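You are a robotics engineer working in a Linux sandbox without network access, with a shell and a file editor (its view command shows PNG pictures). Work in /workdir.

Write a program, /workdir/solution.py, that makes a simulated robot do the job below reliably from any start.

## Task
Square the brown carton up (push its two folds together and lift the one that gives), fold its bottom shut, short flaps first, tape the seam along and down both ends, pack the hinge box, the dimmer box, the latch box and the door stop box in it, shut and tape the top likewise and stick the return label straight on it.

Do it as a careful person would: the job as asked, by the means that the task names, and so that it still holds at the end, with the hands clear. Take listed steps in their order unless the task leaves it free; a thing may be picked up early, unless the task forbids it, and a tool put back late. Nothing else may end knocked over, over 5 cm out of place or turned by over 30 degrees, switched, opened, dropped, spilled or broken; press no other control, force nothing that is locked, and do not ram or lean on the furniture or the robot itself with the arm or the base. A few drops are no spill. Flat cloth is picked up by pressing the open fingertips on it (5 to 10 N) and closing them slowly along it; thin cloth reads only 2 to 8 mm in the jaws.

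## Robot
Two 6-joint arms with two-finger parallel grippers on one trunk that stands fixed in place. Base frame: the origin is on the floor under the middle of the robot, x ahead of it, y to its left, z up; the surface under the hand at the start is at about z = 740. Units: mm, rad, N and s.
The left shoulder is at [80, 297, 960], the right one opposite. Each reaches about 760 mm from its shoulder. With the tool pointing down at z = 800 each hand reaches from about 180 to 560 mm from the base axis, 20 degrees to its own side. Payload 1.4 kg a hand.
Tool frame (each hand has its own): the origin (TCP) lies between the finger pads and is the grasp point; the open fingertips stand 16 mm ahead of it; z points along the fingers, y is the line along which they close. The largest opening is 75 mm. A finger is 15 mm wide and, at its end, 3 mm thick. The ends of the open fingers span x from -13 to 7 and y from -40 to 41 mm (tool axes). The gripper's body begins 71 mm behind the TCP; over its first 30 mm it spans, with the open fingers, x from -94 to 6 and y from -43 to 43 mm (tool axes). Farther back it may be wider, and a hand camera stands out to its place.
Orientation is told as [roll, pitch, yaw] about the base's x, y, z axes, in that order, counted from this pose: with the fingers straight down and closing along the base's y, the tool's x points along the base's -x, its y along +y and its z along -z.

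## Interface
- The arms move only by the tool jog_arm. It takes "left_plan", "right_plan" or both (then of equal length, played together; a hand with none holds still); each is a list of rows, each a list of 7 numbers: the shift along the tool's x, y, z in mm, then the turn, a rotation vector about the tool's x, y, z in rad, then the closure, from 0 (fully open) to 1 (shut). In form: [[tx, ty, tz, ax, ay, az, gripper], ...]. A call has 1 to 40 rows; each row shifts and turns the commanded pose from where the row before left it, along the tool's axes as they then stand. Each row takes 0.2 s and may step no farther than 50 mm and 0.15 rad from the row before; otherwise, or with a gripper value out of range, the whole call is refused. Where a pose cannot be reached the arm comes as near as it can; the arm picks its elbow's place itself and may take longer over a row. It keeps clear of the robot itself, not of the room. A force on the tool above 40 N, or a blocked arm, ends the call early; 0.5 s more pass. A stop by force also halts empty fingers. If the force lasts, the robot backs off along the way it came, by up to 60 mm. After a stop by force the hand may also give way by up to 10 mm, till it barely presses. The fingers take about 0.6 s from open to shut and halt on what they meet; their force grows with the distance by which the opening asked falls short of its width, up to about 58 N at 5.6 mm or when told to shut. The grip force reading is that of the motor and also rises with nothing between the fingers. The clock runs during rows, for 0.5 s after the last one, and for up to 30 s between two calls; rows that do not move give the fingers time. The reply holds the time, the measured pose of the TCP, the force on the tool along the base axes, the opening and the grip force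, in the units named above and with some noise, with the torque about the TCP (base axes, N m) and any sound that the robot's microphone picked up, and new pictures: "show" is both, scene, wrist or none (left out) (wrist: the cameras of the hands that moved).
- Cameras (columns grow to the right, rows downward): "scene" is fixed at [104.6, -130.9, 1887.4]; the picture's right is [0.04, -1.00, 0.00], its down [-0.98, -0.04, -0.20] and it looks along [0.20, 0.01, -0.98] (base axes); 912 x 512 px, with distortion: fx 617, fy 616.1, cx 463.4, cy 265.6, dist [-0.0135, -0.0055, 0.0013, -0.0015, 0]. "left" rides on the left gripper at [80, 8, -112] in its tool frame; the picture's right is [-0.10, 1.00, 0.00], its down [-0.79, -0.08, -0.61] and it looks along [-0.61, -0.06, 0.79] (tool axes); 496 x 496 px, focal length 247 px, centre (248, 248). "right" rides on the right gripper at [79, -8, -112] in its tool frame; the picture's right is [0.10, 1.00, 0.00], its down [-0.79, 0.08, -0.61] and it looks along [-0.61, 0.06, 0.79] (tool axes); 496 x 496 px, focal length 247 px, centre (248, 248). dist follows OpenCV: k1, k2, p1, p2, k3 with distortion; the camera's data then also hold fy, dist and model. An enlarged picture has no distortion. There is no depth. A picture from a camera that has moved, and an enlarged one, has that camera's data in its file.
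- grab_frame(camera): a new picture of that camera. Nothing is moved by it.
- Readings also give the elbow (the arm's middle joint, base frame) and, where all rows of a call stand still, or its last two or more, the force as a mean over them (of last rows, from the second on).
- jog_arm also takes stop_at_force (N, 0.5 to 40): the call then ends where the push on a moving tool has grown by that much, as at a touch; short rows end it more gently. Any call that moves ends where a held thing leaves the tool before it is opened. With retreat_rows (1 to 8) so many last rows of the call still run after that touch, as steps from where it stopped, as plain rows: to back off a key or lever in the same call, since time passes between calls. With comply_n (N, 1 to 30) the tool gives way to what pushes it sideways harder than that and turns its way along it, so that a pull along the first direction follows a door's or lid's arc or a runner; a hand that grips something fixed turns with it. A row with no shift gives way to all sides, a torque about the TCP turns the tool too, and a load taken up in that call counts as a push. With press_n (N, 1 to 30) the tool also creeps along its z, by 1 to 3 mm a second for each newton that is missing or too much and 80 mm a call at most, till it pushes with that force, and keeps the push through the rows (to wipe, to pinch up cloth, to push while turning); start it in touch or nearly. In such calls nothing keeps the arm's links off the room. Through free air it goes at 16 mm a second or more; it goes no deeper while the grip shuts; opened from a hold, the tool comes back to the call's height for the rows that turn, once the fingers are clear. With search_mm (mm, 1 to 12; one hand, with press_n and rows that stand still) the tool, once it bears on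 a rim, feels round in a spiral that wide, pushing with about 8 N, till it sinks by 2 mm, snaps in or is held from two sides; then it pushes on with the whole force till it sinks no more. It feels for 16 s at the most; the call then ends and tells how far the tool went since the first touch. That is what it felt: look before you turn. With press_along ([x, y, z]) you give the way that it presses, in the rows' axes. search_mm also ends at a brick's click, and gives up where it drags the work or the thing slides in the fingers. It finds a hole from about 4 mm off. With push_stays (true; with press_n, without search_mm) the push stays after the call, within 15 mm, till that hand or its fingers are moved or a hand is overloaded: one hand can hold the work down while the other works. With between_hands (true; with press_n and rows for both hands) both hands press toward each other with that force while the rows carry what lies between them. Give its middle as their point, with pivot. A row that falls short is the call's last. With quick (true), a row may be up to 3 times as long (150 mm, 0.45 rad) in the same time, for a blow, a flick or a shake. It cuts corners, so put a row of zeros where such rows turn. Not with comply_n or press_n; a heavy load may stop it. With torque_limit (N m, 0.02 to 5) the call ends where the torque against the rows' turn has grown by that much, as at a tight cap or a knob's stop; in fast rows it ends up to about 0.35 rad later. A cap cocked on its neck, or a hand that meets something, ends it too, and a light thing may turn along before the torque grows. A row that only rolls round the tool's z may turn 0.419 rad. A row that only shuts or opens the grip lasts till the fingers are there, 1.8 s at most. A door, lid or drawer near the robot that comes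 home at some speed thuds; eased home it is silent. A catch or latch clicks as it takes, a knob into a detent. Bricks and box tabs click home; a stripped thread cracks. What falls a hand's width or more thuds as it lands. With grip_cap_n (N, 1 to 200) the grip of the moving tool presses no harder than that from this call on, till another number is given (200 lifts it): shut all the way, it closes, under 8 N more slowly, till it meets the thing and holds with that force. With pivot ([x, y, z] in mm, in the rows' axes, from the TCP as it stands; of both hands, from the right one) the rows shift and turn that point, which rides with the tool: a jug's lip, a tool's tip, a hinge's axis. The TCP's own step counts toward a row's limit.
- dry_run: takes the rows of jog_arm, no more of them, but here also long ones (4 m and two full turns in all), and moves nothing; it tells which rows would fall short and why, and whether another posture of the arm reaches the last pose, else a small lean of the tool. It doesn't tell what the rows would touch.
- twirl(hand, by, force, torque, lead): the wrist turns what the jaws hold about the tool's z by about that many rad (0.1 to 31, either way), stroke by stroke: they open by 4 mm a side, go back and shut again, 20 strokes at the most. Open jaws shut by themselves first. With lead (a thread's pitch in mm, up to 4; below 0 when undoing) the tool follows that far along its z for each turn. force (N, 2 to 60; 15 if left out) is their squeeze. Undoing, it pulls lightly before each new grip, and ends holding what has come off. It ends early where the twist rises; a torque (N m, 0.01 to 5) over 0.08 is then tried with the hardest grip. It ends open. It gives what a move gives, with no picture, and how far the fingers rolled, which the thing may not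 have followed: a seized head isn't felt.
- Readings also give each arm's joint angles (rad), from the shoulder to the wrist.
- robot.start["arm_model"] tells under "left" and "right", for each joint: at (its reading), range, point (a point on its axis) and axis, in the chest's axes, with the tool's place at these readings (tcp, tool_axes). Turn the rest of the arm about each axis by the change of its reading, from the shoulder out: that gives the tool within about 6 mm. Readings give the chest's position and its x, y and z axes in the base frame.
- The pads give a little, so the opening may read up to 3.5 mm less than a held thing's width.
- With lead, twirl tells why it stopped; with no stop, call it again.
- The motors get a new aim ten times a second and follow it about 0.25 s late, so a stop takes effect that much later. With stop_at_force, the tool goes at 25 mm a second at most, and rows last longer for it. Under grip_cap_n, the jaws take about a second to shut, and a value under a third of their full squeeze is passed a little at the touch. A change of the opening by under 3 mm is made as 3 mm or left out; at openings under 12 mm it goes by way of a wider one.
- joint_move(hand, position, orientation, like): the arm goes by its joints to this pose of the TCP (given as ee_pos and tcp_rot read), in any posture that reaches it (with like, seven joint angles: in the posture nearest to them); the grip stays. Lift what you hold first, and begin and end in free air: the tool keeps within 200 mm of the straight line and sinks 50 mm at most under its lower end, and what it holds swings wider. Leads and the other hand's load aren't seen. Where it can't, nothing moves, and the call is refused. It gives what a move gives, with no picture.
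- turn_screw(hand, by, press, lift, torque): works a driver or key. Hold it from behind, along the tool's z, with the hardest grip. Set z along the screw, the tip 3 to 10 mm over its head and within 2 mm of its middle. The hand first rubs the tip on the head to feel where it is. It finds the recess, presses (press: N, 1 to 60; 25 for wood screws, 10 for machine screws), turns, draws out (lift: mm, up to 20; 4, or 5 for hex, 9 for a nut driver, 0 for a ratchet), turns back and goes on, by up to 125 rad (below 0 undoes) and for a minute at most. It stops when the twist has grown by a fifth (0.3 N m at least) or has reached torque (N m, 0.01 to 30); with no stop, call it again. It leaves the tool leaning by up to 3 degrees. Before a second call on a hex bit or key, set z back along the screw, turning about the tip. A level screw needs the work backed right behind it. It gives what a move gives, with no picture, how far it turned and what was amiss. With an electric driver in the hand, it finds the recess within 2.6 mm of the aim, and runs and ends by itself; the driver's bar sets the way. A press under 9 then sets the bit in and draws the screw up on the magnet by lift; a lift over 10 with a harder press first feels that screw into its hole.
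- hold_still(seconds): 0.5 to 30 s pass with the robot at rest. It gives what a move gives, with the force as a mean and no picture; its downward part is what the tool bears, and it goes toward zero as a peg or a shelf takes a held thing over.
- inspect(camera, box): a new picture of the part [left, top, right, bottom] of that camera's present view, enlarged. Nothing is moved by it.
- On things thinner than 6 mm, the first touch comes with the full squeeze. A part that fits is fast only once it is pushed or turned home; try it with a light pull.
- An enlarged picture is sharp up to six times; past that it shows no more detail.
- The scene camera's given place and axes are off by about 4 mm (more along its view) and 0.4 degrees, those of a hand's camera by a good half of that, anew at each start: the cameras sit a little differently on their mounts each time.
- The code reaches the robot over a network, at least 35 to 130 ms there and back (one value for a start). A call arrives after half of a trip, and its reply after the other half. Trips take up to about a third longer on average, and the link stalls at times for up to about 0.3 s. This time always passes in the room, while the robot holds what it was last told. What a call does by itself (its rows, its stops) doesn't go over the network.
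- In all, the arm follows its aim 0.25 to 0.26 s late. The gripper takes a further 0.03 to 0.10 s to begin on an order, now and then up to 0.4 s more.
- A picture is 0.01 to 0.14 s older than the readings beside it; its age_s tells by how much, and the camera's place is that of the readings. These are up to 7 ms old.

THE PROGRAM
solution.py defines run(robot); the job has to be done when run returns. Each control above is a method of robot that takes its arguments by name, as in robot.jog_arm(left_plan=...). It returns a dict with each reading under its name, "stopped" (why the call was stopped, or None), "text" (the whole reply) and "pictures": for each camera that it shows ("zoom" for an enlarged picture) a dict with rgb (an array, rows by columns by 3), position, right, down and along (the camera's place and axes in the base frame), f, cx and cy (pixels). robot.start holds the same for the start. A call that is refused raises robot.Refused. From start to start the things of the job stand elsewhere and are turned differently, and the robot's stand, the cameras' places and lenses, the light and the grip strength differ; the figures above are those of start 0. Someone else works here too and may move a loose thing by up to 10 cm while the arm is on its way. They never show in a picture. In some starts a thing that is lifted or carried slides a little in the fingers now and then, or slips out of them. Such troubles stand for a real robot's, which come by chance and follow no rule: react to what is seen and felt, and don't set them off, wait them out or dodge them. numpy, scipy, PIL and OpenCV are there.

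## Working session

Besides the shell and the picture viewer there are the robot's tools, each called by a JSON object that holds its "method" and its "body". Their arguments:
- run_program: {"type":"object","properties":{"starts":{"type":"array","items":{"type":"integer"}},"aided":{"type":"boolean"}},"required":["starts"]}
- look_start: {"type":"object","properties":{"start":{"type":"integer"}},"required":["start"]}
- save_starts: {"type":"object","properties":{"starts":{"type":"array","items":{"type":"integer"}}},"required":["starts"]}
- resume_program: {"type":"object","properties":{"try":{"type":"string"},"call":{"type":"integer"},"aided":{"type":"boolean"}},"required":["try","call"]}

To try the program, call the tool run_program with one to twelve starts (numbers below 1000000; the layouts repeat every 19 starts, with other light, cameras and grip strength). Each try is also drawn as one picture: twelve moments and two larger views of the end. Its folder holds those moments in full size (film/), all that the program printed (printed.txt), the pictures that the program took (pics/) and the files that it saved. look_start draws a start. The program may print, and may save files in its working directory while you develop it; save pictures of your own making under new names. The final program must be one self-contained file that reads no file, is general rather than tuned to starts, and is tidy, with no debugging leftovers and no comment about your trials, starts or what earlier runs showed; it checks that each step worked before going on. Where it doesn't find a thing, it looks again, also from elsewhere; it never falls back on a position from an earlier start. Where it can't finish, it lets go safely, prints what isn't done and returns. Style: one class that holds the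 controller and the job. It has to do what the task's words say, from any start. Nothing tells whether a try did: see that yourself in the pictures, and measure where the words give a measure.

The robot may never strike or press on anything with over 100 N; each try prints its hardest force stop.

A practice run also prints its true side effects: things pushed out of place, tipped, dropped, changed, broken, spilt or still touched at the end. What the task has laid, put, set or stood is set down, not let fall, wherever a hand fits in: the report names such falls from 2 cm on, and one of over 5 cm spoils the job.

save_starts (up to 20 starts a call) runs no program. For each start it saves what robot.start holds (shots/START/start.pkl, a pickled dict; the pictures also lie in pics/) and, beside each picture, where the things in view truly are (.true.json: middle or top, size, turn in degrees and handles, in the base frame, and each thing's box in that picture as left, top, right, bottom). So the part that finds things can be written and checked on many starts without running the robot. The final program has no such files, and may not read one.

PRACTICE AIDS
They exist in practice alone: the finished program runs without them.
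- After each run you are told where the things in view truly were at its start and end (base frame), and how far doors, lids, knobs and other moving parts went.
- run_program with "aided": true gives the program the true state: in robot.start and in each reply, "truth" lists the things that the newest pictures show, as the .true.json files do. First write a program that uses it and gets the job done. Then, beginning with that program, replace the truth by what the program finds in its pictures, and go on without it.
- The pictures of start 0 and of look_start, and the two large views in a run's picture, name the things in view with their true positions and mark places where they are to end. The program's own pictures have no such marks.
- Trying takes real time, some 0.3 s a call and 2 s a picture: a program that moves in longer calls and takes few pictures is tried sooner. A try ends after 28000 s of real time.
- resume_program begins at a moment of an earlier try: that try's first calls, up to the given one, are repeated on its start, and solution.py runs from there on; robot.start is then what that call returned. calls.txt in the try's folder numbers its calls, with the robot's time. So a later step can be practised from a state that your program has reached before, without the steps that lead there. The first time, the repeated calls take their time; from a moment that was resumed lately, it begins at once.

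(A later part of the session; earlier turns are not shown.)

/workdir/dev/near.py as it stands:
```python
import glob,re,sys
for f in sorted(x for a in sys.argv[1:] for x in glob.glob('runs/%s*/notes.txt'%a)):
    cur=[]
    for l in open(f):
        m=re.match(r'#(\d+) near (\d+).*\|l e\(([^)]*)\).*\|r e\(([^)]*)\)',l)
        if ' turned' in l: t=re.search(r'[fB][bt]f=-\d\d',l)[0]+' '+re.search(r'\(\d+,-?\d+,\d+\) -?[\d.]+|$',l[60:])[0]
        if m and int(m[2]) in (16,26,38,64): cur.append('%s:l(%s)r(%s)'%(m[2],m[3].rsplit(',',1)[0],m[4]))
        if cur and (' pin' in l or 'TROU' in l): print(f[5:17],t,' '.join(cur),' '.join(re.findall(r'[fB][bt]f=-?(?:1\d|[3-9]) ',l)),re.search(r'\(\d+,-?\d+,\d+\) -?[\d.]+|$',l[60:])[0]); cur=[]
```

```bash
cd /workdir && ls src dev && wc -l src/* && cat src/45*
```

```text
dev:
b.py
b.sh
ba.py
ba2.py
ba3.py
banked_079.py
base.py
call.sh
clean.py
e1.py
e10.py
e11.py
e12.py
e13.py
e14.py
e15.py
e16.py
e17.py
e18.py
e2.py
e3.py
e4.py
e5.py
e6.py
e7.py
e8.py
e9.py
ed.py
f.sh
ft.py
harness.py
ke.py
kin.py
lib.py
m2.sh
mock.py
mockall.py
mont.py
near.py
notes.sh
plan.py
reg2.py
reg_all.py
reg_carton.py
shc.py
tools.py
v.py
x_aided.py
x_common.py
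x_flow.py

src:
00_geometry.py
05_space.py
07_vision.py
10_motion.py
12_planning.py
20_calibration.py
22_seeing.py
25_handling.py
28_layout.py
30_squaring.py
40_turning.py
45_folding.py
50_taping.py
60_packing.py
70_label.py
80_job.py
90_run.py
   184 src/00_geometry.py
   182 src/05_space.py
   163 src/07_vision.py
   189 src/10_motion.py
   146 src/12_planning.py
   131 src/20_calibration.py
   157 src/22_seeing.py
    96 src/25_handling.py
    56 src/28_layout.py
   127 src/30_squaring.py
    79 src/40_turning.py
   176 src/45_folding.py
   129 src/50_taping.py
   129 src/60_packing.py
   110 src/70_label.py
    75 src/80_job.py
     4 src/90_run.py
  2133 total

    # ---- flaps

    NEAR_STYLES = [(cant, y, lean) for y, lean in ((-5, 20), (-20, 15), (-35, 10), (-62, 0), (-35, 20), (-70, 10)) for cant in (18, 25, 32)]

    @staticmethod
    def astride(hand, wall, lean, cant=0.0):
        """Tool axes that point down a wall and close across it, the wrist leaning toward the shoulder."""
        along = wall.R[:, 1] * np.sign(wall.R[:, 1] @ (wall.p - vec(60, 300 * SIDE[hand], 0)))
        return rot(wall.R[:, 1] * np.radians(cant)) @ pointing(heading(along), 90 - lean)

    def pinch(self, *hands):
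        self.move(**{h: self.aim(h) for h in hands}, grip=1.0, rest=3, grip_cap_n=200)
        self.need(min(self.width(h) for h in hands) > 1.0, "a flap was missed")

    def let_go(self, hand, opening=40, rise=50):
        self.jaws(hand, opening, rest=1)
        self.go(hand, [self.raised(hand, rise / 2), self.raised(hand, rise)], speed=100)

    def take_ends(self, spot, hands=HANDS):
        """Pinch the short flaps and set the carton square on a spot."""
        stages, grasps = [self.carton] + [self.carton.moved(self.carton.spot.toward(spot, t), 90) for t in np.linspace(0.125, 1, 8)], {}
        for hand in hands:
            def way(lean, k=HANDS.index(hand)):
                poses = [Pose(c.flap(k)(0, SIDE[hand] * 27, 74), self.astride(hand, c.wall(k)[0], lean)) for c in stages]
                return [poses[0] + (0, 0, 40)] + poses

            grasps[hand] = way(*self.choose(hand, way, product((20, 28, 36, 44, 12, 52)), self.blocks("carton", *self.packed()), 55,
                                            enough=6, least=-4, what="taking a short flap"))
        self.approach_carton(**{h: (grasps[h][0], 55) for h in hands})
        self.move(**{h: grasps[h][1] for h in hands}, speed=70)
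        self.pinch(*hands)
        self.move(**{h: grasps[h][2:] for h in hands}, speed=60, spin=20, rest=1)
        self.put_carton(stages[-1])
        self.point = {h: vec(0, 0, 16) for h in HANDS}

    def tuck(self, hand, k):
        """Push a short flap in, far enough past shut to make up for its springing back. The other hand holds the carton."""
        wall, other = self.carton.wall(k)[0], OTHER[hand]
        hold = self.aim(other).ahead(0)

        def pose(lean, angle):
            radius, opening = np.interp(angle, (100, 134), (60, 36)), min(4 + angle, 36)
            flap = self.carton.flap(k, 1, angle)
            point = flap(0, SIDE[hand] * 27, radius)
            goal = tip_at(point - wall.R[:, 0] * opening / 2, self.astride(hand, wall, lean))
            return goal.pushing(-flap.R[:, 0] * min(240, 15 * angle) / radius, point)

        lean, = self.choose(hand, lambda lean: [pose(lean, a) for a in (30, 85, 134)], product((10, 18, 26, 32)),
                            self.blocks("carton", *self.packed()) + self.carton.blocks()[6:8], 36, self.balls(other), enough=5, least=-8, what="a short flap")
        angles = [a for a in (5, 12, 20, 30, 42, 55, 70, 85, 100, 112, 122) if a > self.carton.upper[k]]
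        if angles[0] > 30:
            self.travel(hand, pose(lean, angles[0]).ahead(0) + 50 * UP, 36)
        for angle in angles + ([127, 128] if self.packed() else [130, 134]):
            goal = pose(lean, angle)
            self.firm(**{hand: goal, other: hold.pushing(-goal.push[:3] * (1, 1, 0) - 5 * UP)}, free={other: UP},
                      grip={hand: 1 - min(4 + angle, 36) / 75})
            self.note("push", angle)
            self.on_track(hand, within=24)
            self.carton.upper[k] = max(0, angle - 52)
        self.ease()
        self.move(**{hand: [pose(lean, 112), pose(lean, 85).ahead(0)], other: hold}, speed=90)
        self.let_go(hand, 36, 100)
        self.carton.upper[k] = 78

    def keel(self, cant):
        """The shut right fingers with their long back edge level on both short flaps."""
        R = self.carton.pose.R @ rz(90) @ rx(cant) @ pointing(0, 50, 180)
        return Pose(self.carton.pose(-22, 52, Carton.SHORT + 1) - R @ vec(-8, 0, 16), R)

    def on_side(self, k, y, R, angle, opening=0.0, push=0.0, slant=0.0):
        """The outer pad's end on a long flap, pushing down on it at a slant toward the seam."""
        side = 1 - 2 * (k % 2)
        point = self.carton.flap(k, 1, angle)(min(opening, 2), side * y, 66)
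        outward = R[:, 1] * np.sign(side * R[:, 1] @ self.carton.pose.R[:, 0])
        force = self.carton.pose.R @ ry(side * slant) @ UP * -push
        return tip_at(point - outward * opening / 2, R).pushing(force, point)

    def on_far(self, lean, angle, tilt, *push):
        return self.on_side(2, 94, self.carton.pose.R @ ry(-tilt) @ pointing(-90, 90 - lean), angle, *push)

    def on_near(self, cant, y, lean, angle, *push):
        return self.on_side(3, y, self.carton.pose.R @ ry(-cant) @ pointing(90, 90 - lean, 180), angle, *push)

    def fold_in(self):
        """Fold the short flaps in and the far flap half over them, and turn the carton onto the spot for taping.
        The hands stay on the long flaps."""
        upright = [hand for hand, angle in zip(HANDS, self.carton.upper) if angle < 30]
        if upright:
            self.take_ends(self.fold_spot, upright)
        if self.carton.upper[0] < 75:
            self.tuck("left", 0)
        around, far, near = self.blocks("carton", *self.packed()), self.on_far, self.on_near

        def turned(pose, t=1.0, spot=self.tape_spot):
            turn = self.carton.spot.toward(spot, t) @ self.carton.spot.inv()
            return Pose(turn(pose.p), turn.R @ pose.R, np.r_[turn.R @ pose.push[:3], turn.R @ pose.push[3:]])

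        def turn_to(spot, *hands):
            self.move(**{h: [turned(self.aim(h), t, spot) for t in np.linspace(0.125, 1, 8)] for h in hands}, speed=50, spin=15, rest=1)
            self.put_carton(self.carton.moved(spot))

        lean, = self.choose("left", lambda lean: [far(lean, -10, -10), far(lean, 42, 42), turned(far(lean, 42, 42))],
                            product((42, 36, 30, 24)), around, 20, enough=6, what="the far flap")
        self.travel("left", far(lean, self.carton.upper[2], 0) + 45 * UP, 56)
        self.go("left", [far(lean, self.carton.upper[2], 0), far(lean, 0, 0)], speed=70)
        self.pinch("left")
        if not upright:
            turn_to(self.fold_spot, "left")
        carton = self.carton
        self.go("left", far(lean, -10, -10), speed=60)  # leant out, so that the short flap doesn't rub on it
        if carton.upper[1] < 75:
            self.tuck("right", 1)
        keel = self.keel(*self.choose("right", lambda cant: [self.keel(cant) + up * UP for up in (100, 0)], product((0, -8, -14)),
                                      around + carton.blocks()[6:8], 0, enough=4, least=-8, what="the short flaps"))
        self.travel("right", keel + 100 * UP, 0)
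        self.point["right"] = keel.inv()(carton.pose(-22, 0, Carton.SHORT))
        for up, force in ((15, 0), (2, 2), (0, 3), (0, 3)):
            self.firm(right=(keel + up * UP).pushing(-force * UP, keel(self.point["right"])), cap=5)
            self.note("keel")
        self.go("left", [far(lean, angle, angle, 0, 6, 8) for angle in range(0, 43, 6)], speed=60, spin=25)
        self.note("far")
        self.on_track("left")
        self.ease()
        self.go("right", [keel + 15 * UP, keel + 95 * UP])
        carton.upper[2], self.point["right"] = 42, vec(0, 0, 16)
        option = self.choose("right", lambda *o: [near(25, *o[1:], 0).ahead(-40), near(*o, 0)] + [turned(near(*o, a, 36)) for a in (0, 35, 90)],
                             self.NEAR_STYLES, around, 40, self.balls("left", turned(far(lean, 90, -10, 36)), 36), enough=7, least=-6,
                             what="the near flap")
        self.travel("right", near(25, *option[1:], 0).ahead(-40), 50)
        self.go("right", [near(*option, 0), near(*option, -option[0])], speed=70)
        self.pinch("right")
        turn_to(self.tape_spot, *HANDS)
        self.note("turned")

    def press_shut(self):
        """Press the long flaps down, the far one first. The left hand stays on both."""
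        carton, around, far, near = self.carton, self.blocks("carton", *self.packed()), self.on_far, self.on_near
        begin = np.minimum(carton.upper, 50)
        lean, = self.choose("left", lambda lean: [far(lean, 42, 42), far(lean, 90, -10)], product((42, 36, 30, 24)), around, 20, enough=6,
                            what="the far flap")
        hold = self.aim("right") if self.grip["right"] == 1 else None
        styles = sorted(self.NEAR_STYLES, key=lambda o: near(*o, -o[0]).off(hold, 100)) if hold else self.NEAR_STYLES
        option = self.choose("right", lambda *o: [near(*o, a, 36) for a in (begin[3], 35, 90)], styles, around, 40,
                             self.balls("left", far(lean, 90, -10, 36), 36), enough=2, least=-8, what="the near flap")
        beside = near(*option, begin[3], 0 if hold else 22) + 6 * UP
        if not hold:
            self.travel_both(left=(far(lean, begin[2], 36, 30) + 50 * UP, 30), right=(near(25, *option[1:], begin[3], 22) + 40 * UP, 36))
        for angle in (42, 46, 52, 60, 70, 80, 90, 91, 92):
            if angle >= begin[2] if hold else angle > max(50, begin[2]):
                opening = np.interp(angle, (42, 46, 60, 91, 92), (0, 20, 36, 36, 0))
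                goal = far(lean, min(angle, 91), np.interp(angle, (46, 90), (42, -10)), opening, 8, (0.85 if hold else 0.4) * (90 - angle))
                helper = {"right": hold.pushing(-goal.push[:3] * (0.7, 0.7, 0) - 4 * UP)} if hold else {}
                self.firm(left=goal, **helper, grip={"left": 1 - opening / 75}, free={"right": UP})
                self.note("far", angle)
                self.need(self.at("left").p[2] < goal.p[2] + 18, "the far flap jammed")
                carton.upper[2] = min(angle, 90)
        self.ease()
        hold = far(lean, 90, -10)
        self.move(left=hold.pushing(-20 * UP, hold(0, 0, 16)), right=beside, grip={"right": 1 - 36 / 75}, rest=1)
        hold = self.resting("left")
        for angle in (0, 8, 16, 26, 38, 50, 64, 78, 90, 90):
            if angle >= begin[3]:
                goal = near(*option, angle, 36, min(8, 3 + angle / 6), 0.55 * (90 - angle))
                self.firm(right=goal, left=hold.pushing(-goal.push[:3] * (0.6, 0.6, 0) - 20 * UP, hold(0, 0, 16)),
                          free={"left": UP, "right": carton.flap(3, 1, angle).R[:, 2]})
                self.note("near", angle)
                self.on_track("right", within=22)
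                carton.upper[3] = angle
        self.ease()
        self.go("left", far(lean, 90, -10, 0, 8))
        self.go("left", far(lean, 90, -10, 44, 8), grip=1 - 44 / 75, speed=50, rest=1)
        self.move(left=far(lean, 90, 0, 44).pushing(-18 * UP, carton.pose(0, 94, 52)))
        self.go("right", [self.aim("right").ahead(0), self.raised("right", 50)], speed=80)
        self.note("pin")
        carton.upper[:2] = 90
```

```bash
cd /workdir && cat src/10* src/80* src/90*
```

```text
class Job:
    """The controller of the two arms and the packing job."""

    def __init__(self, robot):
        self.robot = robot
        self.last = robot.start
        self.offset = {h: np.zeros(6) for h in HANDS}
        self.lens_error = {c: Pose() for c in HANDS + ("scene",)}
        self.scene = View("scene", robot.start["pictures"]["scene"])
        self.lens = {h: View(h, robot.start["pictures"][h]) for h in HANDS}
        self.mount = {h: self.read(h).inv() @ self.lens[h].told for h in HANDS}
        self.sent = {h: self.read(h) for h in HANDS}
        self.goal = dict(self.sent)
        self.load = {h: None for h in HANDS}
        self.grip = {h: 0.0 for h in HANDS}
        self.held = {h: None for h in HANDS}
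        self.carried = {h: None for h in HANDS}
        self.hold = {}
        self.extra = {h: np.zeros(3) for h in HANDS}
        self.point = {h: vec(0, 0, 16) for h in HANDS}
        self.things, self.spots, self.shape, self.grey, self.homes = {}, {}, {}, {}, {}
        self.carton, self.guesses, self.seen_at = None, [], None

    def call(self, control, **arguments):
        try:
            return getattr(self.robot, control)(**arguments)
        except self.robot.Refused as refusal:
            raise Failed("the robot refused a call (%s)" % refusal)

    # ---- poses: "read" is what the motors tell, all others are corrected by the joint offsets

    def read(self, hand):
        return Pose(self.last[hand + "_ee_pos"], Rotation.from_euler("xyz", self.last[hand + "_tcp_rot"]).as_matrix() @ DOWN)

    def corrected(self, hand, pose):
        return forward(hand, inverse(hand, pose)[0] + self.offset[hand])

    def at(self, hand):
        return self.corrected(hand, self.read(hand))

    def aim(self, hand):
        return self.goal[hand]

    def give(self, hand, pose):
        """How far the soft joints yield to the pose's push and to the weight in the hand."""
        push = pose.push
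        if self.load[hand] is not None:
            weight, middle = self.load[hand]
            push = push + pose.pushing((0, 0, weight), pose(middle)).push
        return jacobian(hand, inverse(hand, pose)[0]).T @ push / STIFFNESS if push.any() else np.zeros(6)

    def spring(self, hand, point):
        """The arm's stiffness (N/mm, a matrix) at a point that rides with the tool."""
        pose = self.aim(hand)
        J = vec([pose.pushing(f, point).push for f in np.eye(3)]) @ jacobian(hand, inverse(hand, pose)[0])
        return np.linalg.inv(1000 * (J / STIFFNESS) @ J.T + 0.3 * np.eye(3))

    def room(self, hand, pose):
        """Least distance to a joint limit (degrees) or to the end of the reach (mm)."""
        q, room = inverse(hand, pose)
        q = q - self.offset[hand]
        return min(room + 3 * (room > 3), np.degrees(np.minimum(q - LIMITS[:, 0], LIMITS[:, 1] - q)).min())

    def force(self, hand):
        return vec(self.last[hand + "_force"])

    def width(self, hand):
        return float(self.last[hand + "_grip_width"])

    # ---- motion

    def row(self, hand, pose, closure):
        """The row that leads from the pose last sent to this one."""
        self.goal[hand], self.grip[hand] = pose, closure
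        q = inverse(hand, pose)[0] - self.offset[hand] + self.give(hand, pose)
        step = self.sent[hand].inv() @ forward(hand, np.clip(q, LIMITS[:, 0] + 0.005, LIMITS[:, 1] - 0.005))
        shift, turn = step.p, log(step.R)
        scale = 1 / max(1.0, norm(shift) / 49.5, norm(turn) / 0.149)
        self.sent[hand] = self.sent[hand] @ Pose(shift * scale, rot(turn * scale))
        return [round(float(v), 6) for v in np.r_[shift * scale, turn * scale, closure]]

    def play(self, plans, **options):
        """Play lists of (pose, closure), one a row. Returns False if the motion was stopped or fell short."""
        count, first = max(len(plan) for plan in plans.values()), 0
        while first < count:
            rows, passed = {hand: [] for hand in plans}, {hand: [] for hand in plans}
            for (hand, plan), i in product(plans.items(), range(first, min(count, first + 40))):
                rows[hand].append(self.row(hand, *plan[min(i, len(plan) - 1)]))
                passed[hand].append((self.sent[hand], self.goal[hand]))
            self.last = self.call("jog_arm", **{hand + "_plan": rows[hand] for hand in plans}, **options)
            short = dict(re.findall(r"(left|right) hand out of reach[^:]*: row (\d+)", self.last["text"]))
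            if not self.last["stopped"] and not short:
                first += 40
                continue
            stopped = self.last["stopped"] or ""
            pressing = {h: self.goal[h] for h in HANDS if h not in plans and self.goal[h].push.any()}
            for hand in HANDS:
                if stopped or hand in short:
                    self.sent[hand], self.goal[hand] = self.read(hand), self.at(hand)
                elif hand in plans:
                    self.sent[hand], self.goal[hand] = passed[hand][int(short[OTHER[hand]]) - 1]
            self.need(not stopped or "held thing left" in stopped, "a hand met too much resistance")
            if stopped and pressing:
                self.move(**pressing)
            slip = re.search(r"row (\d+).*held thing left", stopped)
            if not slip or any(self.held[hand] is not None for hand in plans):
                return False
            first += max(1, int(slip[1]))  # card that yields between the fingers is no lost load
        return True

    def move(self, left=None, right=None, speed=150.0, spin=35.0, grip=None, rest=0, joints=False, **options):
        """Move through poses on straight lines (or by the joints), at mm/s and degrees/s."""
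        ways = {h: w if isinstance(w, list) else [w] for h, w in (("left", left), ("right", right)) if w is not None}
        now = {h: self.aim(h) for h in ways}
        closure = {h: self.grip[h] if grip is None else grip.get(h, self.grip[h]) if isinstance(grip, dict) else grip for h in ways}
        plans = {h: [] for h in ways}
        for i in range(max(len(w) for w in ways.values())):
            goal = {h: w[min(i, len(w) - 1)] for h, w in ways.items()}
            seconds = 0.0
            for h in ways:
                probe = [self.between(h, now[h], goal[h], t, joints) for t in np.linspace(0, 1, 7 if joints else 2)]
                seconds = max(seconds, norm(goal[h].push[:3] - now[h].push[:3]) / 10)
                for a, b in zip(probe, probe[1:]):
                    part = max(norm(b.p - a.p) / speed, np.degrees(norm(log(a.R.T @ b.R))) / spin)
                    seconds = max(seconds, part * (len(probe) - 1))
            count = max(1, int(np.ceil(seconds / 0.2 - 0.05)))
            for h in ways:
                plans[h] += [(self.between(h, now[h], goal[h], k / count, joints), closure[h]) for k in range(1, count + 1)]
            now = goal
        return self.play({h: plan + plan[-1:] * rest for h, plan in plans.items()}, **options)

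    @staticmethod
    def between(hand, a, b, t, joints):
        if not joints:
            return a.toward(b, t)
        pose = forward(hand, (1 - t) * inverse(hand, a)[0] + t * inverse(hand, b)[0])
        return Pose(pose.p, pose.R, a.push + t * (b.push - a.push))

    def go(self, hand, way, **options):
        return self.move(**{hand: way}, **options)

    def jaws(self, hand, opening, rest=3, **options):
        """Set the opening in mm."""
        return self.go(hand, self.aim(hand), grip=float(np.clip(1 - opening / 75, 0, 1)), rest=rest, **options)

    def settle(self, within=0.8, tries=3, **goals):
        """Move to poses in free air, and take out what the joints' friction leaves over."""
        sent = dict(goals)
        self.move(**sent, speed=60, rest=1)
        for _ in range(tries):
            misses = {h: goals[h].p - self.at(h).p for h in goals}
            if max(norm(m) for m in misses.values()) < within:
                break
            sent = {h: sent[h] + 0.8 * np.clip(misses[h], -8, 8) for h in goals}
            self.move(**sent, speed=60, rest=1)
        return {h: sent[h].p - goals[h].p for h in goals}

    def firm(self, cap=7.0, free=None, **options):
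        """One short move in contact. What it falls short by adds to the push of the next, which makes the arms stiff.
        Along a hand's free direction the push stays as given."""
        goals = {h: options.pop(h) for h in HANDS if h in options}
        pushed = {h: Pose(g.p, g.R, g.push + g.pushing(self.extra[h], g(self.point[h])).push) for h, g in goals.items()}
        done = self.move(**pushed, **{"speed": 60, **options})
        for hand, goal in goals.items():
            point = goal(self.point[hand])
            keep = np.eye(3) - (np.outer(free[hand], free[hand]) if free and hand in free else 0)
            more = keep @ self.spring(hand, point) @ keep @ (point - self.at(hand)(self.point[hand]))
            extra = self.extra[hand] + 0.6 * more
            self.extra[hand] = extra * min(1.0, cap / (norm(extra) + 1e-6))
        return done

    def resting(self, hand):
        """The hand's goal, shifted sideways to where its fingertips have come to rest."""
        aim = self.aim(hand).ahead(0)
        return aim + (self.at(hand)(0, 0, 16) - aim(0, 0, 16)) * (1, 1, 0)

    def ease(self, *hands):
        for hand in hands or HANDS:
            self.extra[hand] = np.zeros(3)

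    @staticmethod
    def need(condition, trouble):
        if not condition:
            raise Failed(trouble)

    def on_track(self, *hands, within=18.0):
        for hand in hands:
            point = self.point[hand]
            self.need(norm(self.at(hand)(point) - self.aim(hand)(point)) < within, "the %s hand was held back" % hand)

    # ---- the job

    def get_ready(self):
        self.find_all(self.survey())
        self.plan_spots()
        self.make_room()

    def make_room(self):
        """Move boxes out of the carton's way."""
        def in_the_way():
            return [name for name in self.loose() if distance(self.things[name][0].balls(), self.zone) < 12]

        self.repeat(lambda: self.shift_box(in_the_way()[0]), lambda: not in_the_way(), "making room", ["left"], 10)

    def open_carton(self):
        self.repeat(lambda: self.break_open() if self.carton.square < 12 else self.bend_over(), lambda: self.see_carton().square > 68,
                    "squaring the carton up", tries=6)

    def set_upright(self, spot, height):
        self.repeat(lambda: self.stand_up(spot, height), lambda: self.see_carton().height, "standing the carton up")

    def bottom_up(self):
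        self.rest = self.gun_rest()
        self.move_gun(self.rest, Gun.FOREHAND)
        self.set_upright(Pose(self.fold_spot.p, self.carton.spot.R), Carton.ON_FLAPS)

    def close(self):
        self.repeat(self.seal, self.taped, "shutting and taping", tries=4)

    def turn_over(self):
        self.repeat(lambda: self.topple(self.pack_spots[0] @ Pose((35, 0, 0))), lambda: not self.see_carton().height, "laying the carton over")
        self.set_upright(self.pack_spots[0], Carton.ON_BOTTOM)

    def pack(self):
        self.repeat(self.pack_next, lambda: not self.loose(), "packing", ["left"], 20)
        self.repeat(lambda: self.turn_carton(self.pack_spots[0]), lambda: self.carton.spot.off(self.pack_spots[0], 100) < 45,
                    "turning the carton back", ["left"])

    def label(self):
        """Turn the carton so that the right hand can lay the label along the seam, and stick it on."""
        here, around = self.carton.spot, self.blocks("table", "trunk", "carton", *BOXES)
        spot, _ = self.best(self.spots_round(450, -25, 100, range(-45, 61, 15), range(-20, 81, 20)),
                            lambda spot, _: min(self.standing_room(here.toward(spot, t), around) for t in (0.3, 0.6, 1)), 16)
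        self.repeat(lambda: self.swivel(spot), lambda: self.see_carton().spot.yaw() > 90, "turning the carton")
        self.repeat(self.stick_label, self.labelled, "sticking the label on", tries=3)

    def put_gun_back(self):
        self.move_gun(self.homes["gun"], Gun.FOREHAND)
        self.watch("right", self.carton.pose.p)

    def stages(self):
        return [("finding the things", self.get_ready), ("squaring the carton up", self.open_carton), ("standing it bottom up", self.bottom_up),
                ("shutting and taping the bottom", self.close), ("turning it over", self.turn_over), ("packing the boxes", self.pack),
                ("shutting and taping the top", self.close), ("putting the tape gun back", self.put_gun_back),
                ("sticking the label on", self.label)]

    def run(self):
        """Do the job. If a stage can't be done, let go, put the gun back and tell what is left."""
        stages = self.stages()
        for n, (_, stage) in enumerate(stages):
            try:
                stage()
            except Failed as trouble:
                print("Stopped: %s. Not done: %s." % (trouble, "; ".join(what for what, _ in stages[n:])))
                return self.leave_off()
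        print("The carton is packed, taped and labelled.")

    def leave_off(self):
        try:
            self.back_off(*HANDS)
            if self.homes:
                self.put_gun_back()
        except Failed as trouble:
            print("While clearing up, %s." % trouble)


def run(robot):
    Job(robot).run()
```

```bash
cd /workdir && cat src/07* src/22*
```

```text
COLOURS = {"card": (30, 20, 0.21), "tape": (31, 12, 0.55), "red": (0, 16, 0.3), "yellow": (48, 12.5, 0.52), "green": (130, 45, 0.16),
           "blue": (220, 30, 0.25)}  # hue, its spread and least saturation, with the table's grey for white


def cast(origin, rays, blocks):
    """How far each ray runs to each block (9999 where it misses)."""
    R, half = vec([b.pose.R for b in blocks]), vec([b.size for b in blocks])[:, None] / 2
    start, pace = (origin - vec([b.pose.p for b in blocks]))[:, None] @ R, 1 / (rays @ R + 1e-12)
    enter, leave = (-start * pace - half * abs(pace)).max(2), (-start * pace + half * abs(pace)).min(2)
    return np.where((enter < leave) & (enter > 0), enter, 9999)


def edge_points(parts):
    """Points along the edges of blocks: each one's block, its place in the block's axes and the edge's axis."""
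    step = max(b.size.max() for b in parts) / 14
    found = []
    for n, axis in product(range(len(parts)), range(3)):
        count = round(parts[n].size[axis] / step)
        found += [np.r_[n, np.roll(((i + 0.5) / count - 0.5, a, b), axis) * parts[n].size, np.eye(3)[axis]]
                  for i, a, b in product(range(count), (-0.5, 0.5), (-0.5, 0.5))]
    found = vec(found)
    return found[:, 0].astype(int), found[:, 1:4], found[:, 4:]


class View:
    """A picture with the place and lens of its camera."""

    def __init__(self, name, picture):
        self.name, self.rgb = name, picture["rgb"]
        R = np.column_stack([picture[k] for k in ("right", "down", "along")])
        self.told = self.pose = Pose(picture["position"], Rotation.from_matrix(R).as_matrix())
        self.f = vec(picture["f"], picture.get("fy") or picture["f"])
        self.c = vec(picture["cx"], picture["cy"])
        self.dist = None if picture.get("dist") is None else vec(picture["dist"])
        self.size = vec(self.rgb.shape[1], self.rgb.shape[0])
        self.hands = self.balls = self.grey = self.grid = self.arm_depth = self.depth = None
        self.maps, self.strain = {}, 0.5

    def project(self, points):
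        """Pixels (from the picture's corner) of points; those behind the camera land far outside."""
        d = (np.asarray(points, float) - self.pose.p) @ self.pose.R
        depth = np.maximum(d[..., 2], 1e-3)
        x, y = np.clip(d[..., 0] / depth, -50, 50), np.clip(d[..., 1] / depth, -50, 50)
        if self.dist is not None:
            k1, k2, p1, p2, k3 = self.dist
            r2 = np.minimum(x * x + y * y, 2.0)
            k = 1 + r2 * (k1 + r2 * (k2 + r2 * k3))
            x, y = x * k + 2 * p1 * x * y + p2 * (r2 + 2 * x * x), y * k + p1 * (r2 + 2 * y * y) + 2 * p2 * x * y
        return np.stack([x, y], -1) * self.f + self.c

    def rays(self, pixels):
        """Unit rays through pixels, in the camera's axes."""
        xy = (np.atleast_2d(pixels) - self.c) / self.f
        if self.dist is not None:
            xy = cv2.undistortPoints(xy[:, None], np.eye(3), self.dist)[:, 0]
        return unit(np.c_[xy, np.ones(len(xy))])

    def inside(self, pixels, border=2):
        return ((pixels > border) & (pixels < self.size - border)).all(-1)

    def sample(self, pixels, image):
        uv = (pixels * image.shape[1] / self.size[0] - 0.5).astype(np.float32)
        return cv2.remap(image, uv[..., 0], uv[..., 1], cv2.INTER_LINEAR, borderMode=cv2.BORDER_REPLICATE)

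    def screen(self, blocks):
        """Note how far the camera sees in each direction before the arms or these blocks are in the way."""
        if self.arm_depth is None:
            columns, rows = np.int32(self.size * 112 / self.size[1])
            self.grid = self.rays((np.mgrid[:rows, :columns][::-1].reshape(2, -1).T + 0.5) * self.size / (columns, rows)) @ self.pose.R.T
            balls = self.balls - np.r_[self.pose.p, -2]
            balls = balls[norm(balls[:, :3]) > balls[:, 3] + 25]
            ahead = self.grid @ balls[:, :3].T
            hit = ahead > np.sqrt(norm(balls[:, :3]) ** 2 - balls[:, 3] ** 2)
            self.arm_depth = np.where(hit, ahead - balls[:, 3], 9999).min(1).reshape(rows, columns)
        depth = np.minimum(self.arm_depth, cast(self.pose.p, self.grid, blocks).min(0).reshape(self.arm_depth.shape))
        self.depth = cv2.erode(np.float32(depth), np.ones((3, 3)))
        return self

    def sees(self, points):
        """The pixels of points (rows by columns of them), and which of them are in sight."""
        pixels = self.project(points)
        return pixels, self.inside(pixels) & (self.sample(pixels, self.depth) > norm(points - self.pose.p) - 8)

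    def likeness(self, colour):
        """How much each pixel is of a colour, from 0 to 1. Print that the colour surrounds counts with it."""
        if colour not in self.maps:
            hue, depth, light = cv2.split(cv2.cvtColor(np.float32(cv2.GaussianBlur(self.rgb, (0, 0), 0.7) / self.grey), cv2.COLOR_RGB2HSV))
            if colour == "white":
                like = ramp(light, 1.2, 1.6) * ramp(depth, 0.28, 0.14)
            else:
                middle, spread, least = COLOURS[colour]
                like = ramp(depth, least - 0.08, least + 0.08) * ramp(abs(wrap(hue - middle)), 1.2 * spread, 0.8 * spread) * ramp(light, 0.1, 0.22)
            like = np.float32(like)
            if colour not in ("card", "tape"):
                patches = cv2.findContours(np.uint8(like > 0.5), cv2.RETR_EXTERNAL, cv2.CHAIN_APPROX_SIMPLE)[0]
                filled = np.zeros_like(like)
                for patch in patches:
                    cv2.fillPoly(filled, [patch if colour == "white" else cv2.convexHull(patch)], 1)
                like = np.maximum(like, cv2.erode(filled, np.ones((3, 3))))
            self.maps[colour] = like
        return self.maps[colour]

    def outline(self, parts, edges, reach):
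        """Hold the outline of coloured blocks against the picture. For each edge point on it: the point's number, the way
        outward, how far that way the colour ends (mm), how clearly it does, and how much colour lies within the point."""
        owner, local, along = edges
        R, middle = vec([b.pose.R for b in parts])[owner], vec([b.pose.p for b in parts])[owner]
        points = np.einsum("nij,nj->ni", R, local) + middle
        facing = (np.einsum("nji,nj->ni", R, self.pose.p - points) * local > 0) & (along == 0)
        k = np.flatnonzero((facing.sum(1) == 1) & self.sees(points[None])[1][0])
        out = unit(np.cross(np.einsum("nij,nj->ni", R[k], along[k]), points[k] - self.pose.p))
        out *= np.sign(np.sum(out * (points[k] - middle[k]), 1))[:, None]
        colours = np.array([b.colour for b in parts] + [""])
        first = [np.vstack([cast(self.pose.p, unit(points[k] + mm * out - self.pose.p), parts), np.full(len(k), 9000)]).argmin(0) for mm in (-0.3, 3, 11)]
        own = colours[owner[k]]
        keep = (own != "") & (colours[first[0]] == own) & (colours[first[1]] != own) & (colours[first[2]] != own)
        k, out, own = k[keep], out[keep], own[keep]
        if not len(k):
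            return k, out, *np.zeros((3, 0))
        steps = np.linspace(-1, 1, 20) * (reach + 2 * norm(points[k] - self.pose.p) / self.f[0])[:, None]
        pixels, seen = self.sees(points[k, None] + steps[..., None] * out[:, None])
        like = sum((own == colour)[:, None] * self.sample(pixels, self.likeness(colour)) for colour in set(own))
        gain = np.cumsum(seen * (like - 0.5), 1)
        top = gain[:, :-1].max(1)
        belief = np.exp(3 * (gain[:, :-1] - top[:, None]))
        end = np.sum(belief * (steps[:, 1:] + steps[:, :-1]), 1) / belief.sum(1) / 2
        return k, out, end, ramp(np.minimum(top, top - gain[:, -1]), 0.2, 1.5), like[:, :5].mean(1)


def fit(views, model, seeds, spread, reach=30):
    """Fit a model (numbers to coloured blocks) to pictures, each of which may be a little off. Gives the numbers that fit
    best, from the best of the seeds, and the share of the model's outline that the pictures bear out."""
    edges, count = edge_points(model(vec(seeds[0]))), len(spread)
    excuse = 0.7 * any(part.colour in ("card", "tape", "white") for part in model(vec(seeds[0])))  # these often meet their like

    def places(x):
        parts = model(x)
        return np.einsum("nij,nj->ni", vec([b.pose.R for b in parts])[edges[0]], edges[1]) + vec([b.pose.p for b in parts])[edges[0]]

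    def improve(x, seed, reach):
        parts, points = model(x[:count]), places(x[:count])
        slopes = np.stack([places(x[:count] + step) - points for step in np.eye(count) * 0.1], -1) * 10
        A, b, borne, total = np.diag(spread ** -2), (seed - x) / spread ** 2, 0.0, 0.1
        for n, view in enumerate(views):
            own = np.r_[:count, count + 3 * n + np.arange(3)]
            k, out, end, clear, filled = view.outline([Block(p.pose + x[own[-3:]], p.size, p.colour) for p in parts], edges, reach)
            far = norm(points[k] - view.pose.p)
            doubt = 0.8 + far * (0.5 / view.f[0] + (0.0012 if view.name == "scene" else 0.002))
            trust = clear / (1 + end ** 2 / (doubt ** 2 + reach ** 2 / 3))
            J, weight = np.c_[np.einsum("ni,nij->nj", out, slopes[k]), out], trust / doubt ** 2 / 4
            A[np.ix_(own, own)] += J.T * weight @ J
            b[own] += J.T @ (weight * end)
            borne += np.sum((trust + filled / 2 - 0.5) / doubt)
            total += np.sum((1 - excuse * filled * (1 - clear)) / doubt)
        return x + np.linalg.solve(A, b), seed, borne / (total + 2)

    spread = np.r_[spread, np.repeat([view.strain + norm(view.pose.p - places(vec(seeds[0])).mean(0)) / 280 for view in views], 3)]
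    tries = [(np.r_[seed, np.zeros(3 * len(views))],) * 3 for seed in seeds]
    for n, reach in enumerate([reach, *np.geomspace(reach, 3, 7)]):
        tries = sorted((improve(x, seed, reach) for x, seed, _ in tries), key=lambda t: -t[2])[:max(2, 96 >> n)]
    return tries[0][0][:count], tries[0][2]



    # ---- seeing

    def views_of(self, point, radius, cameras=("scene", "left", "right")):
        """Enlarged pictures round a point, from those cameras that have it in view."""
        views = []
        for camera in cameras:
            whole = self.scene if camera == "scene" else self.lens[camera]
            if camera != "scene":
                whole.pose = self.at(camera) @ self.mount[camera]
            middle = whole.project(point)
            if whole.inside(middle, -40):
                half = radius * whole.f[0] / max(radius, (point - whole.pose.p) @ whole.pose.R[:, 2])
                box = np.r_[np.maximum(middle - half, 0), np.minimum(middle + half, whole.size)]
                views.append(self.look(camera, box if (box[2:] - box[:2]).max() < 0.85 * whole.size[0] else None))
        return views

    def screened(self, views, *without):
        """The views, knowing what the arms and the known things hide in them."""
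        for view in views:
            if view.balls is None:
                arms = {h: arm_balls(h, inverse(h, read)[0] + self.offset[h], width) for h, (read, width) in view.hands.items()}
                view.balls = np.vstack([*arms.values(), *[chain(arms[h][-1], (70, 300 * SIDE[h], 940, 55), 4) for h in HANDS]])
            view.grey = self.grey.get(view.name)
        return [view.screen(self.blocks("table", *without)) for view in views]

    def learn_grey(self, views):
        """The colour of the table in each camera."""
        table = table_grid(np.arange(260, 620, 12), np.arange(-460, 500, 12))
        for name in ("scene",) + HANDS:
            found = np.vstack([v.sample(v.sees(table)[0], v.rgb)[v.sees(table)[1]] for v in self.screened(views) if v.name == name])
            self.grey[name] = np.median(found[np.ptp(found, axis=1) < 0.3 * found.max(1)], 0)

    @staticmethod
    def hints(views, colour, height, across, near, within):
        """Places where the cameras agree on a patch of a colour, at some height and of some size."""
        steps = np.arange(-within, within + 1, 8)
        grid = table_grid(near[0] + steps[abs(steps) < 560], near[1] + steps) + height * UP
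        like, count = 0.0, 0.7
        for view in views:
            pixels, seen = view.sees(grid)
            like, count = like + seen * view.sample(pixels, view.likeness(colour)), count + seen
        heat = cv2.GaussianBlur(like / count, (0, 0), across / 28) - 0.7 * cv2.GaussianBlur(like / count, (0, 0), across / 10)
        peaks = heat == cv2.dilate(heat, np.ones((across // 8 | 1,) * 2))
        return grid[peaks][np.argsort(-heat[peaks])[:3], :2]

    def search(self, name, views, near=(400, 0), within=760):
        """Fit a thing to the views, near where it was (within 0) or farther round. It is noted if they bear it out."""
        views, found = self.screened(views, name), []

        def spot(x):
            return spot_at(*x) + 2 * Carton.BOARD * self.in_carton(x) * UP

        for shape in SHAPES[name] if within else [self.shape[name]]:
            if within:
                seeds = [(*place, yaw) for place in self.hints(views, *shape.patch, near, within) for yaw in shape.yaws]
            else:
                seeds = [(*near[:2], self.spots[name].yaw())]
            found.append((*fit(views, lambda x: shape.parts(spot(x)), seeds, (40, 40, 30), max(30, shape.patch[2] / 3)), shape))
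            if found[-1][1] > 0.5:
                break
        x, score, shape = max(found, key=lambda f: f[1])
        self.note("search", name, within, x, score * 100)
        if name in BOXES and name in self.spots:
            x[2] = self.spots[name].yaw() + wrap(x[2] - self.spots[name].yaw(), 180)
        if score > (0.28 if within else 0.36):
            self.put(name, spot(x), shape)
            return True
        return False

    def put(self, name, spot, shape=None):
        self.spots[name], self.shape[name] = spot, shape or self.shape[name]
        if name == "carton":
            self.carton = Carton(spot, None, 2)
        else:
            self.things[name] = self.shape[name].blocks(spot)

    def look_round(self, point, radius):
        """Pictures of a place from several sides, taken with the hands that are free."""
        views, free = [], [h for h in HANDS if self.held[h] is None and not self.aim(h).push.any()]
        for turn in (25, 0):
            for hand in free:
                self.watch(hand, point, turn)
            views += self.views_of(point, radius)
        return views

    def find(self, name):
        """Look for a thing where it was last seen, then round about, then from elsewhere. Tells how far it has moved."""
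        was, radius = self.spots[name], 80 + self.shape[name].patch[2]
        self.need(self.search(name, self.views_of(was.p, radius), was.p, 0) or self.search(name, self.views_of(was.p, radius + 120), was.p, 160)
                  or self.search(name, self.look_round(was.p, 600)), "the %s is not to be seen" % name)
        return self.spots[name].off(was, radius / 3)

    def find_all(self, views):
        self.learn_grey(views)
        for name in SHAPES:
            for y in (0, -300, 300, None):
                if self.search(name, views):
                    break
                self.need(y is not None, "the %s is not to be seen" % name)
                views += self.look_round(vec(450, y, TABLE), 600)
        self.homes = dict(self.spots)
        self.find_table(views)

    def find_table(self, views):
        """The table's outline, as far as things stand on it or it is seen bare to their left."""
        corners = np.vstack([b.corners() for b in self.blocks("table", "trunk")])
        grid = table_grid(np.arange(corners[:, 0].min() + 40, 660, 10), np.arange(300, corners[:, 1].max() + 110, 10))
        votes = np.zeros(grid.shape[:2])
        for view in self.screened(views):
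            pixels, seen = view.sees(grid)
            shade = np.log((view.sample(pixels, cv2.blur(view.rgb, (3, 3))) + 1.0) / view.grey)
            votes += seen * np.where((np.ptp(shade, axis=2) < 0.15) & (abs(shade.mean(2)) < 0.5), 1, -1.5)
        self.table = cv2.convexHull(np.float32(np.vstack([corners, grid[cv2.erode(votes, np.ones((5, 5))) > 0]])[:, :2]))

    def find_carton(self, views=None):
        """Measure where the carton is, how square, and which of the guesses holds. Tells how far it has moved."""
        def measure(guess, ring):
            here = vec(*guess.spot.p[:2], guess.spot.yaw(), guess.square)
            loose = 15 if guess.square > 10 and max(*guess.upper, *guess.lower) < 70 else 0.2
            seeds = [here + (x, y, 0, 0) for x, y in product(60 * np.arange(-ring, ring + 1), repeat=2)]
            x, score = fit(views, lambda x: guess.moved(spot_at(*x[:3]), x[3]).blocks(), seeds, (40, 40, 20, loose))
            self.note("carton", ring, x, score * 100)
            return guess.moved(spot_at(*x[:3]), max(x[3], 2)), score - 0.04 * (guess is not was)

        was = self.carton
        for ring in (0, 1, 2):
            views = self.screened(self.look_round(was.pose.p, 380) if ring == 2 else views or self.views_of(was.pose.p, 260), "carton")
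            carton, score = max((measure(guess, ring) for guess in [was] + self.guesses), key=lambda found: found[1])
            if score > 0.48 - 0.05 * ring:
                self.put_carton(carton)
                self.guesses = []
                return carton.spot.off(was.spot, 100)
        raise Failed("the carton is not to be seen")

    def see_carton(self):
        """The carton as it is seen with both hands out of the way."""
        if self.seen_at != self.last["time"]:
            for hand in HANDS:
                self.watch(hand, self.carton.pose.p)
            self.find_carton()
            self.seen_at = self.last["time"]
        return self.carton

    def find_held(self, hand):
        """Measure how a thing sits in the hand."""
        name, tool, hold = self.carried[hand], self.at(hand), self.hold[hand]
        views = self.screened(self.views_of((tool @ hold.inv())(0, 0, 25), 50 + self.shape[name].patch[2]))

        def held(x):
            return hold @ Pose(x[:3], rot(np.radians(x[3:])))

        x, score = fit(views, lambda x: self.shape[name].parts(tool @ held(x).inv()), [(0, 0, 0, 0, pitch, 0) for pitch in (0, -8, 8)],
                       (8, 1.5, 6, 1.5, 8, 1.5), 16)
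        self.note("held", x, score * 100)
        self.need(score > 0.25 and self.still_holds(hand), "the %s is not seen in the hand" % name)
        self.carry(hand, name, held(x))
```

```bash
cd /workdir && python3 dev/near.py 080 | head -150; cat dev/reg2.py
```

```text
080_start10/ fbf=-23 (388,-89,876) -41.0 16:l(1,2)r(-1,-2,0) 26:l(2,3)r(-1,-3,0) 38:l(2,3)r(2,1,-2) 64:l(3,2)r(1,-1,-3)  (389,-89,876) -41.0
080_start10/ Btf=-16 (502,42,792) -42.0 16:l(0,0)r(-1,-5,-3) 26:l(0,0)r(0,-3,-4) 38:l(0,0)r(2,-1,-8) 64:l(0,0)r(-1,-6,-7)  (502,42,792) -42.0
080_start13/ fbf=-23 (401,-87,876) -33.0 16:l(1,2)r(-1,-2,-3) 26:l(3,4)r(-2,-4,-1) 38:l(3,3)r(0,-1,-4) 64:l(2,2)r(-2,-4,-6) Btf=3  (403,-85,876) -33.0
080_start13/ Btf=-16 (499,57,792) -35.0 16:l(0,-1)r(-2,-5,-2) 26:l(0,-1)r(0,-3,-3) 38:l(0,-1)r(1,-1,-7) 64:l(0,0)r(-2,-6,-6)  (499,57,792) -35.0
080_start15/ fbf=-30 (432,-83,876) -33.0 16:l(-1,0)r(0,-2,-3) 26:l(3,3)r(-1,-4,-13) 38:l(3,4)r(-5,-9,-7) 64:l(9,13)r(-9,-13,7) Btf=16  (459,-61,874) -28.0
080_start16/ fbf=-22 (409,-88,876) -33.0 16:l(2,3)r(0,-3,-5) 26:l(2,3)r(0,-3,-4) 38:l(3,3)r(0,-2,-5) 64:l(3,2)r(-1,-4,-6)  (411,-87,876) -33.0
080_start16/ Btf=-15 (506,58,792) -34.0 16:l(-1,-1)r(-2,-7,-6) 26:l(-1,-1)r(1,-3,-7) 38:l(-1,0)r(1,-3,-9) 64:l(0,0)r(-1,-7,-8)  (506,58,792) -34.0
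080_start17/ fbf=-30 (395,-95,876) -35.0 16:l(0,1)r(1,-2,-7) 26:l(2,3)r(0,-4,-6) 38:l(7,4)r(-4,-10,-16) 64:l(11,13)r(-10,-18,4) Btf=18  fbf=16  (421,-73,874) -32.0
080_start2/n fbf=-31 (427,6,876) -28.0 16:l(0,1)r(0,0,-5) 26:l(1,2)r(1,-4,-13) 38:l(2,3)r(-3,-10,-8) 64:l(7,12)r(-5,-14,9) Btf=14  (447,29,874) -23.0
080_start5/n fbf=-31 (397,-51,876) -35.0 16:l(1,2)r(-1,-1,-4) 26:l(2,2)r(-2,-3,-4) 38:l(2,2)r(-1,-2,-6) 64:l(2,3)r(-2,-5,-6)  (399,-50,876) -34.0
080_start9/n fbf=-23 (413,-69,876) -34.0 16:l(2,3)r(1,-3,-3) 26:l(2,3)r(0,-5,-1) 38:l(2,3)r(3,-1,-3) 64:l(1,1)r(2,-3,-5)  (414,-68,876) -34.0
"""reg2.py tag runs...: carton fit, true vs wrong-pose scores -> /tmp/reg_tag.pk"""
import os; os.environ['OMP_NUM_THREADS']=os.environ['OPENBLAS_NUM_THREADS']='1'
exec(open('/workdir/dev/lib.py').read()); exec(open('/workdir/dev/x_aided.py').read()); cv2.setNumThreads(1)
def one(f):
    run=f.split('/')[-2]; j=loadjob(run,f.split('ck_')[-1][:-3]); j.__class__=Aided; L=viewlist(run); n=j.ncall
    j.shape={k:SHAPES[k][0] for k in j.shape}
    ids=[]; step=1 if n+1 in L else -1; k=n+(step>0); names=set()
    while k in L and loadview(run,k).name not in names: ids.append(k); names.add(loadview(run,k).name); k+=step
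    if not ids: return
    V=j.screened(getviews(j,run,min(ids),max(ids)),'carton'); T={}
    for k in ids: T.update(loadtruth(run,k))
    def m(g,d=(0,0),sp=40):
        here=vec(*(g.spot.p[:2]+d),g.spot.yaw(),g.square); loose=15 if g.square>10 and max(*g.upper,*g.lower)<70 else .2
        x,s=fit(V,lambda x:g.moved(spot_at(*x[:3]),x[3]).blocks(),[here],(sp,sp,20,loose)); return g.moved(spot_at(*x[:3]),x[3]),s
    G=sorted([m(g) for g in [j.carton]+j.guesses],key=lambda a:-a[1]); e,s=G[0]; j.carton=e
    try: c,bad=j.true_carton(T)
    except Exception: return
    W=[m(e,e.spot.R[:2,:2]@vec(d)) for d in ((45,0),(-45,0),(0,45),(0,-45))]
    w=[b for a,b in W if a.spot.off(e.spot,100)>10]
    return dict(run=run,n=n,v=''.join(v.name[0] for v in V),s=s,w=max(w,default=-1),back=4-len(w),g=max([b for a,b in G[1:] if a.height!=e.height or abs(a.upper-e.upper).max()>20 or abs(a.square-e.square)>10],default=-1),
      err=vec(*(e.spot.p-c.spot.p)[:2],wrap(e.spot.yaw()-c.spot.yaw()),e.square-c.square),flap=abs(e.upper-c.upper).max())
if __name__=='__main__':
    from multiprocessing import Pool
    if len(sys.argv)>2:
        F=[f for r in sys.argv[2:] for f in sorted(glob.glob(f'/workdir/runs/{r}*/ck_c[0-9]*.pk'))]
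        R=[r for r in Pool(2).map(one,F,1) if r]; pickle.dump(R,open(f'/tmp/reg_{sys.argv[1]}.pk','wb'))
    R=[r for r in pickle.load(open(f'/tmp/reg_{sys.argv[1]}.pk','rb')) if r['flap']<20 and norm(r['err'][:2])<45]
    P=lambda a,q:I(np.percentile(a,q)*100)
    print(len(R),'score',P([r['s'] for r in R],(0,2,10,50)),'wrong',P([r['w'] for r in R],(50,90,98,100)),'margin',P([r['s']-r['w'] for r in R],(0,2,10,50)),'guess margin',P([r['s']-r['g'] for r in R],(0,2,10)),'back %.2f'%np.mean([r['back'] for r in R]))
    E=[r['err']-np.median([q['err'] for q in R if q['run']==r['run']],0) for r in R]; print('err sd',np.std(E,0).round(2),'max',np.abs(E).max(0).round(1))
    for r in sorted(R,key=lambda r:min(r['s']-r['w'],r['s']-.3,r['s']-r['g']))[:8]: print(' ',r['run'],r['n'],r['v'],I(100*vec(r['s'],r['w'],r['g'])),I(r['err']))
```

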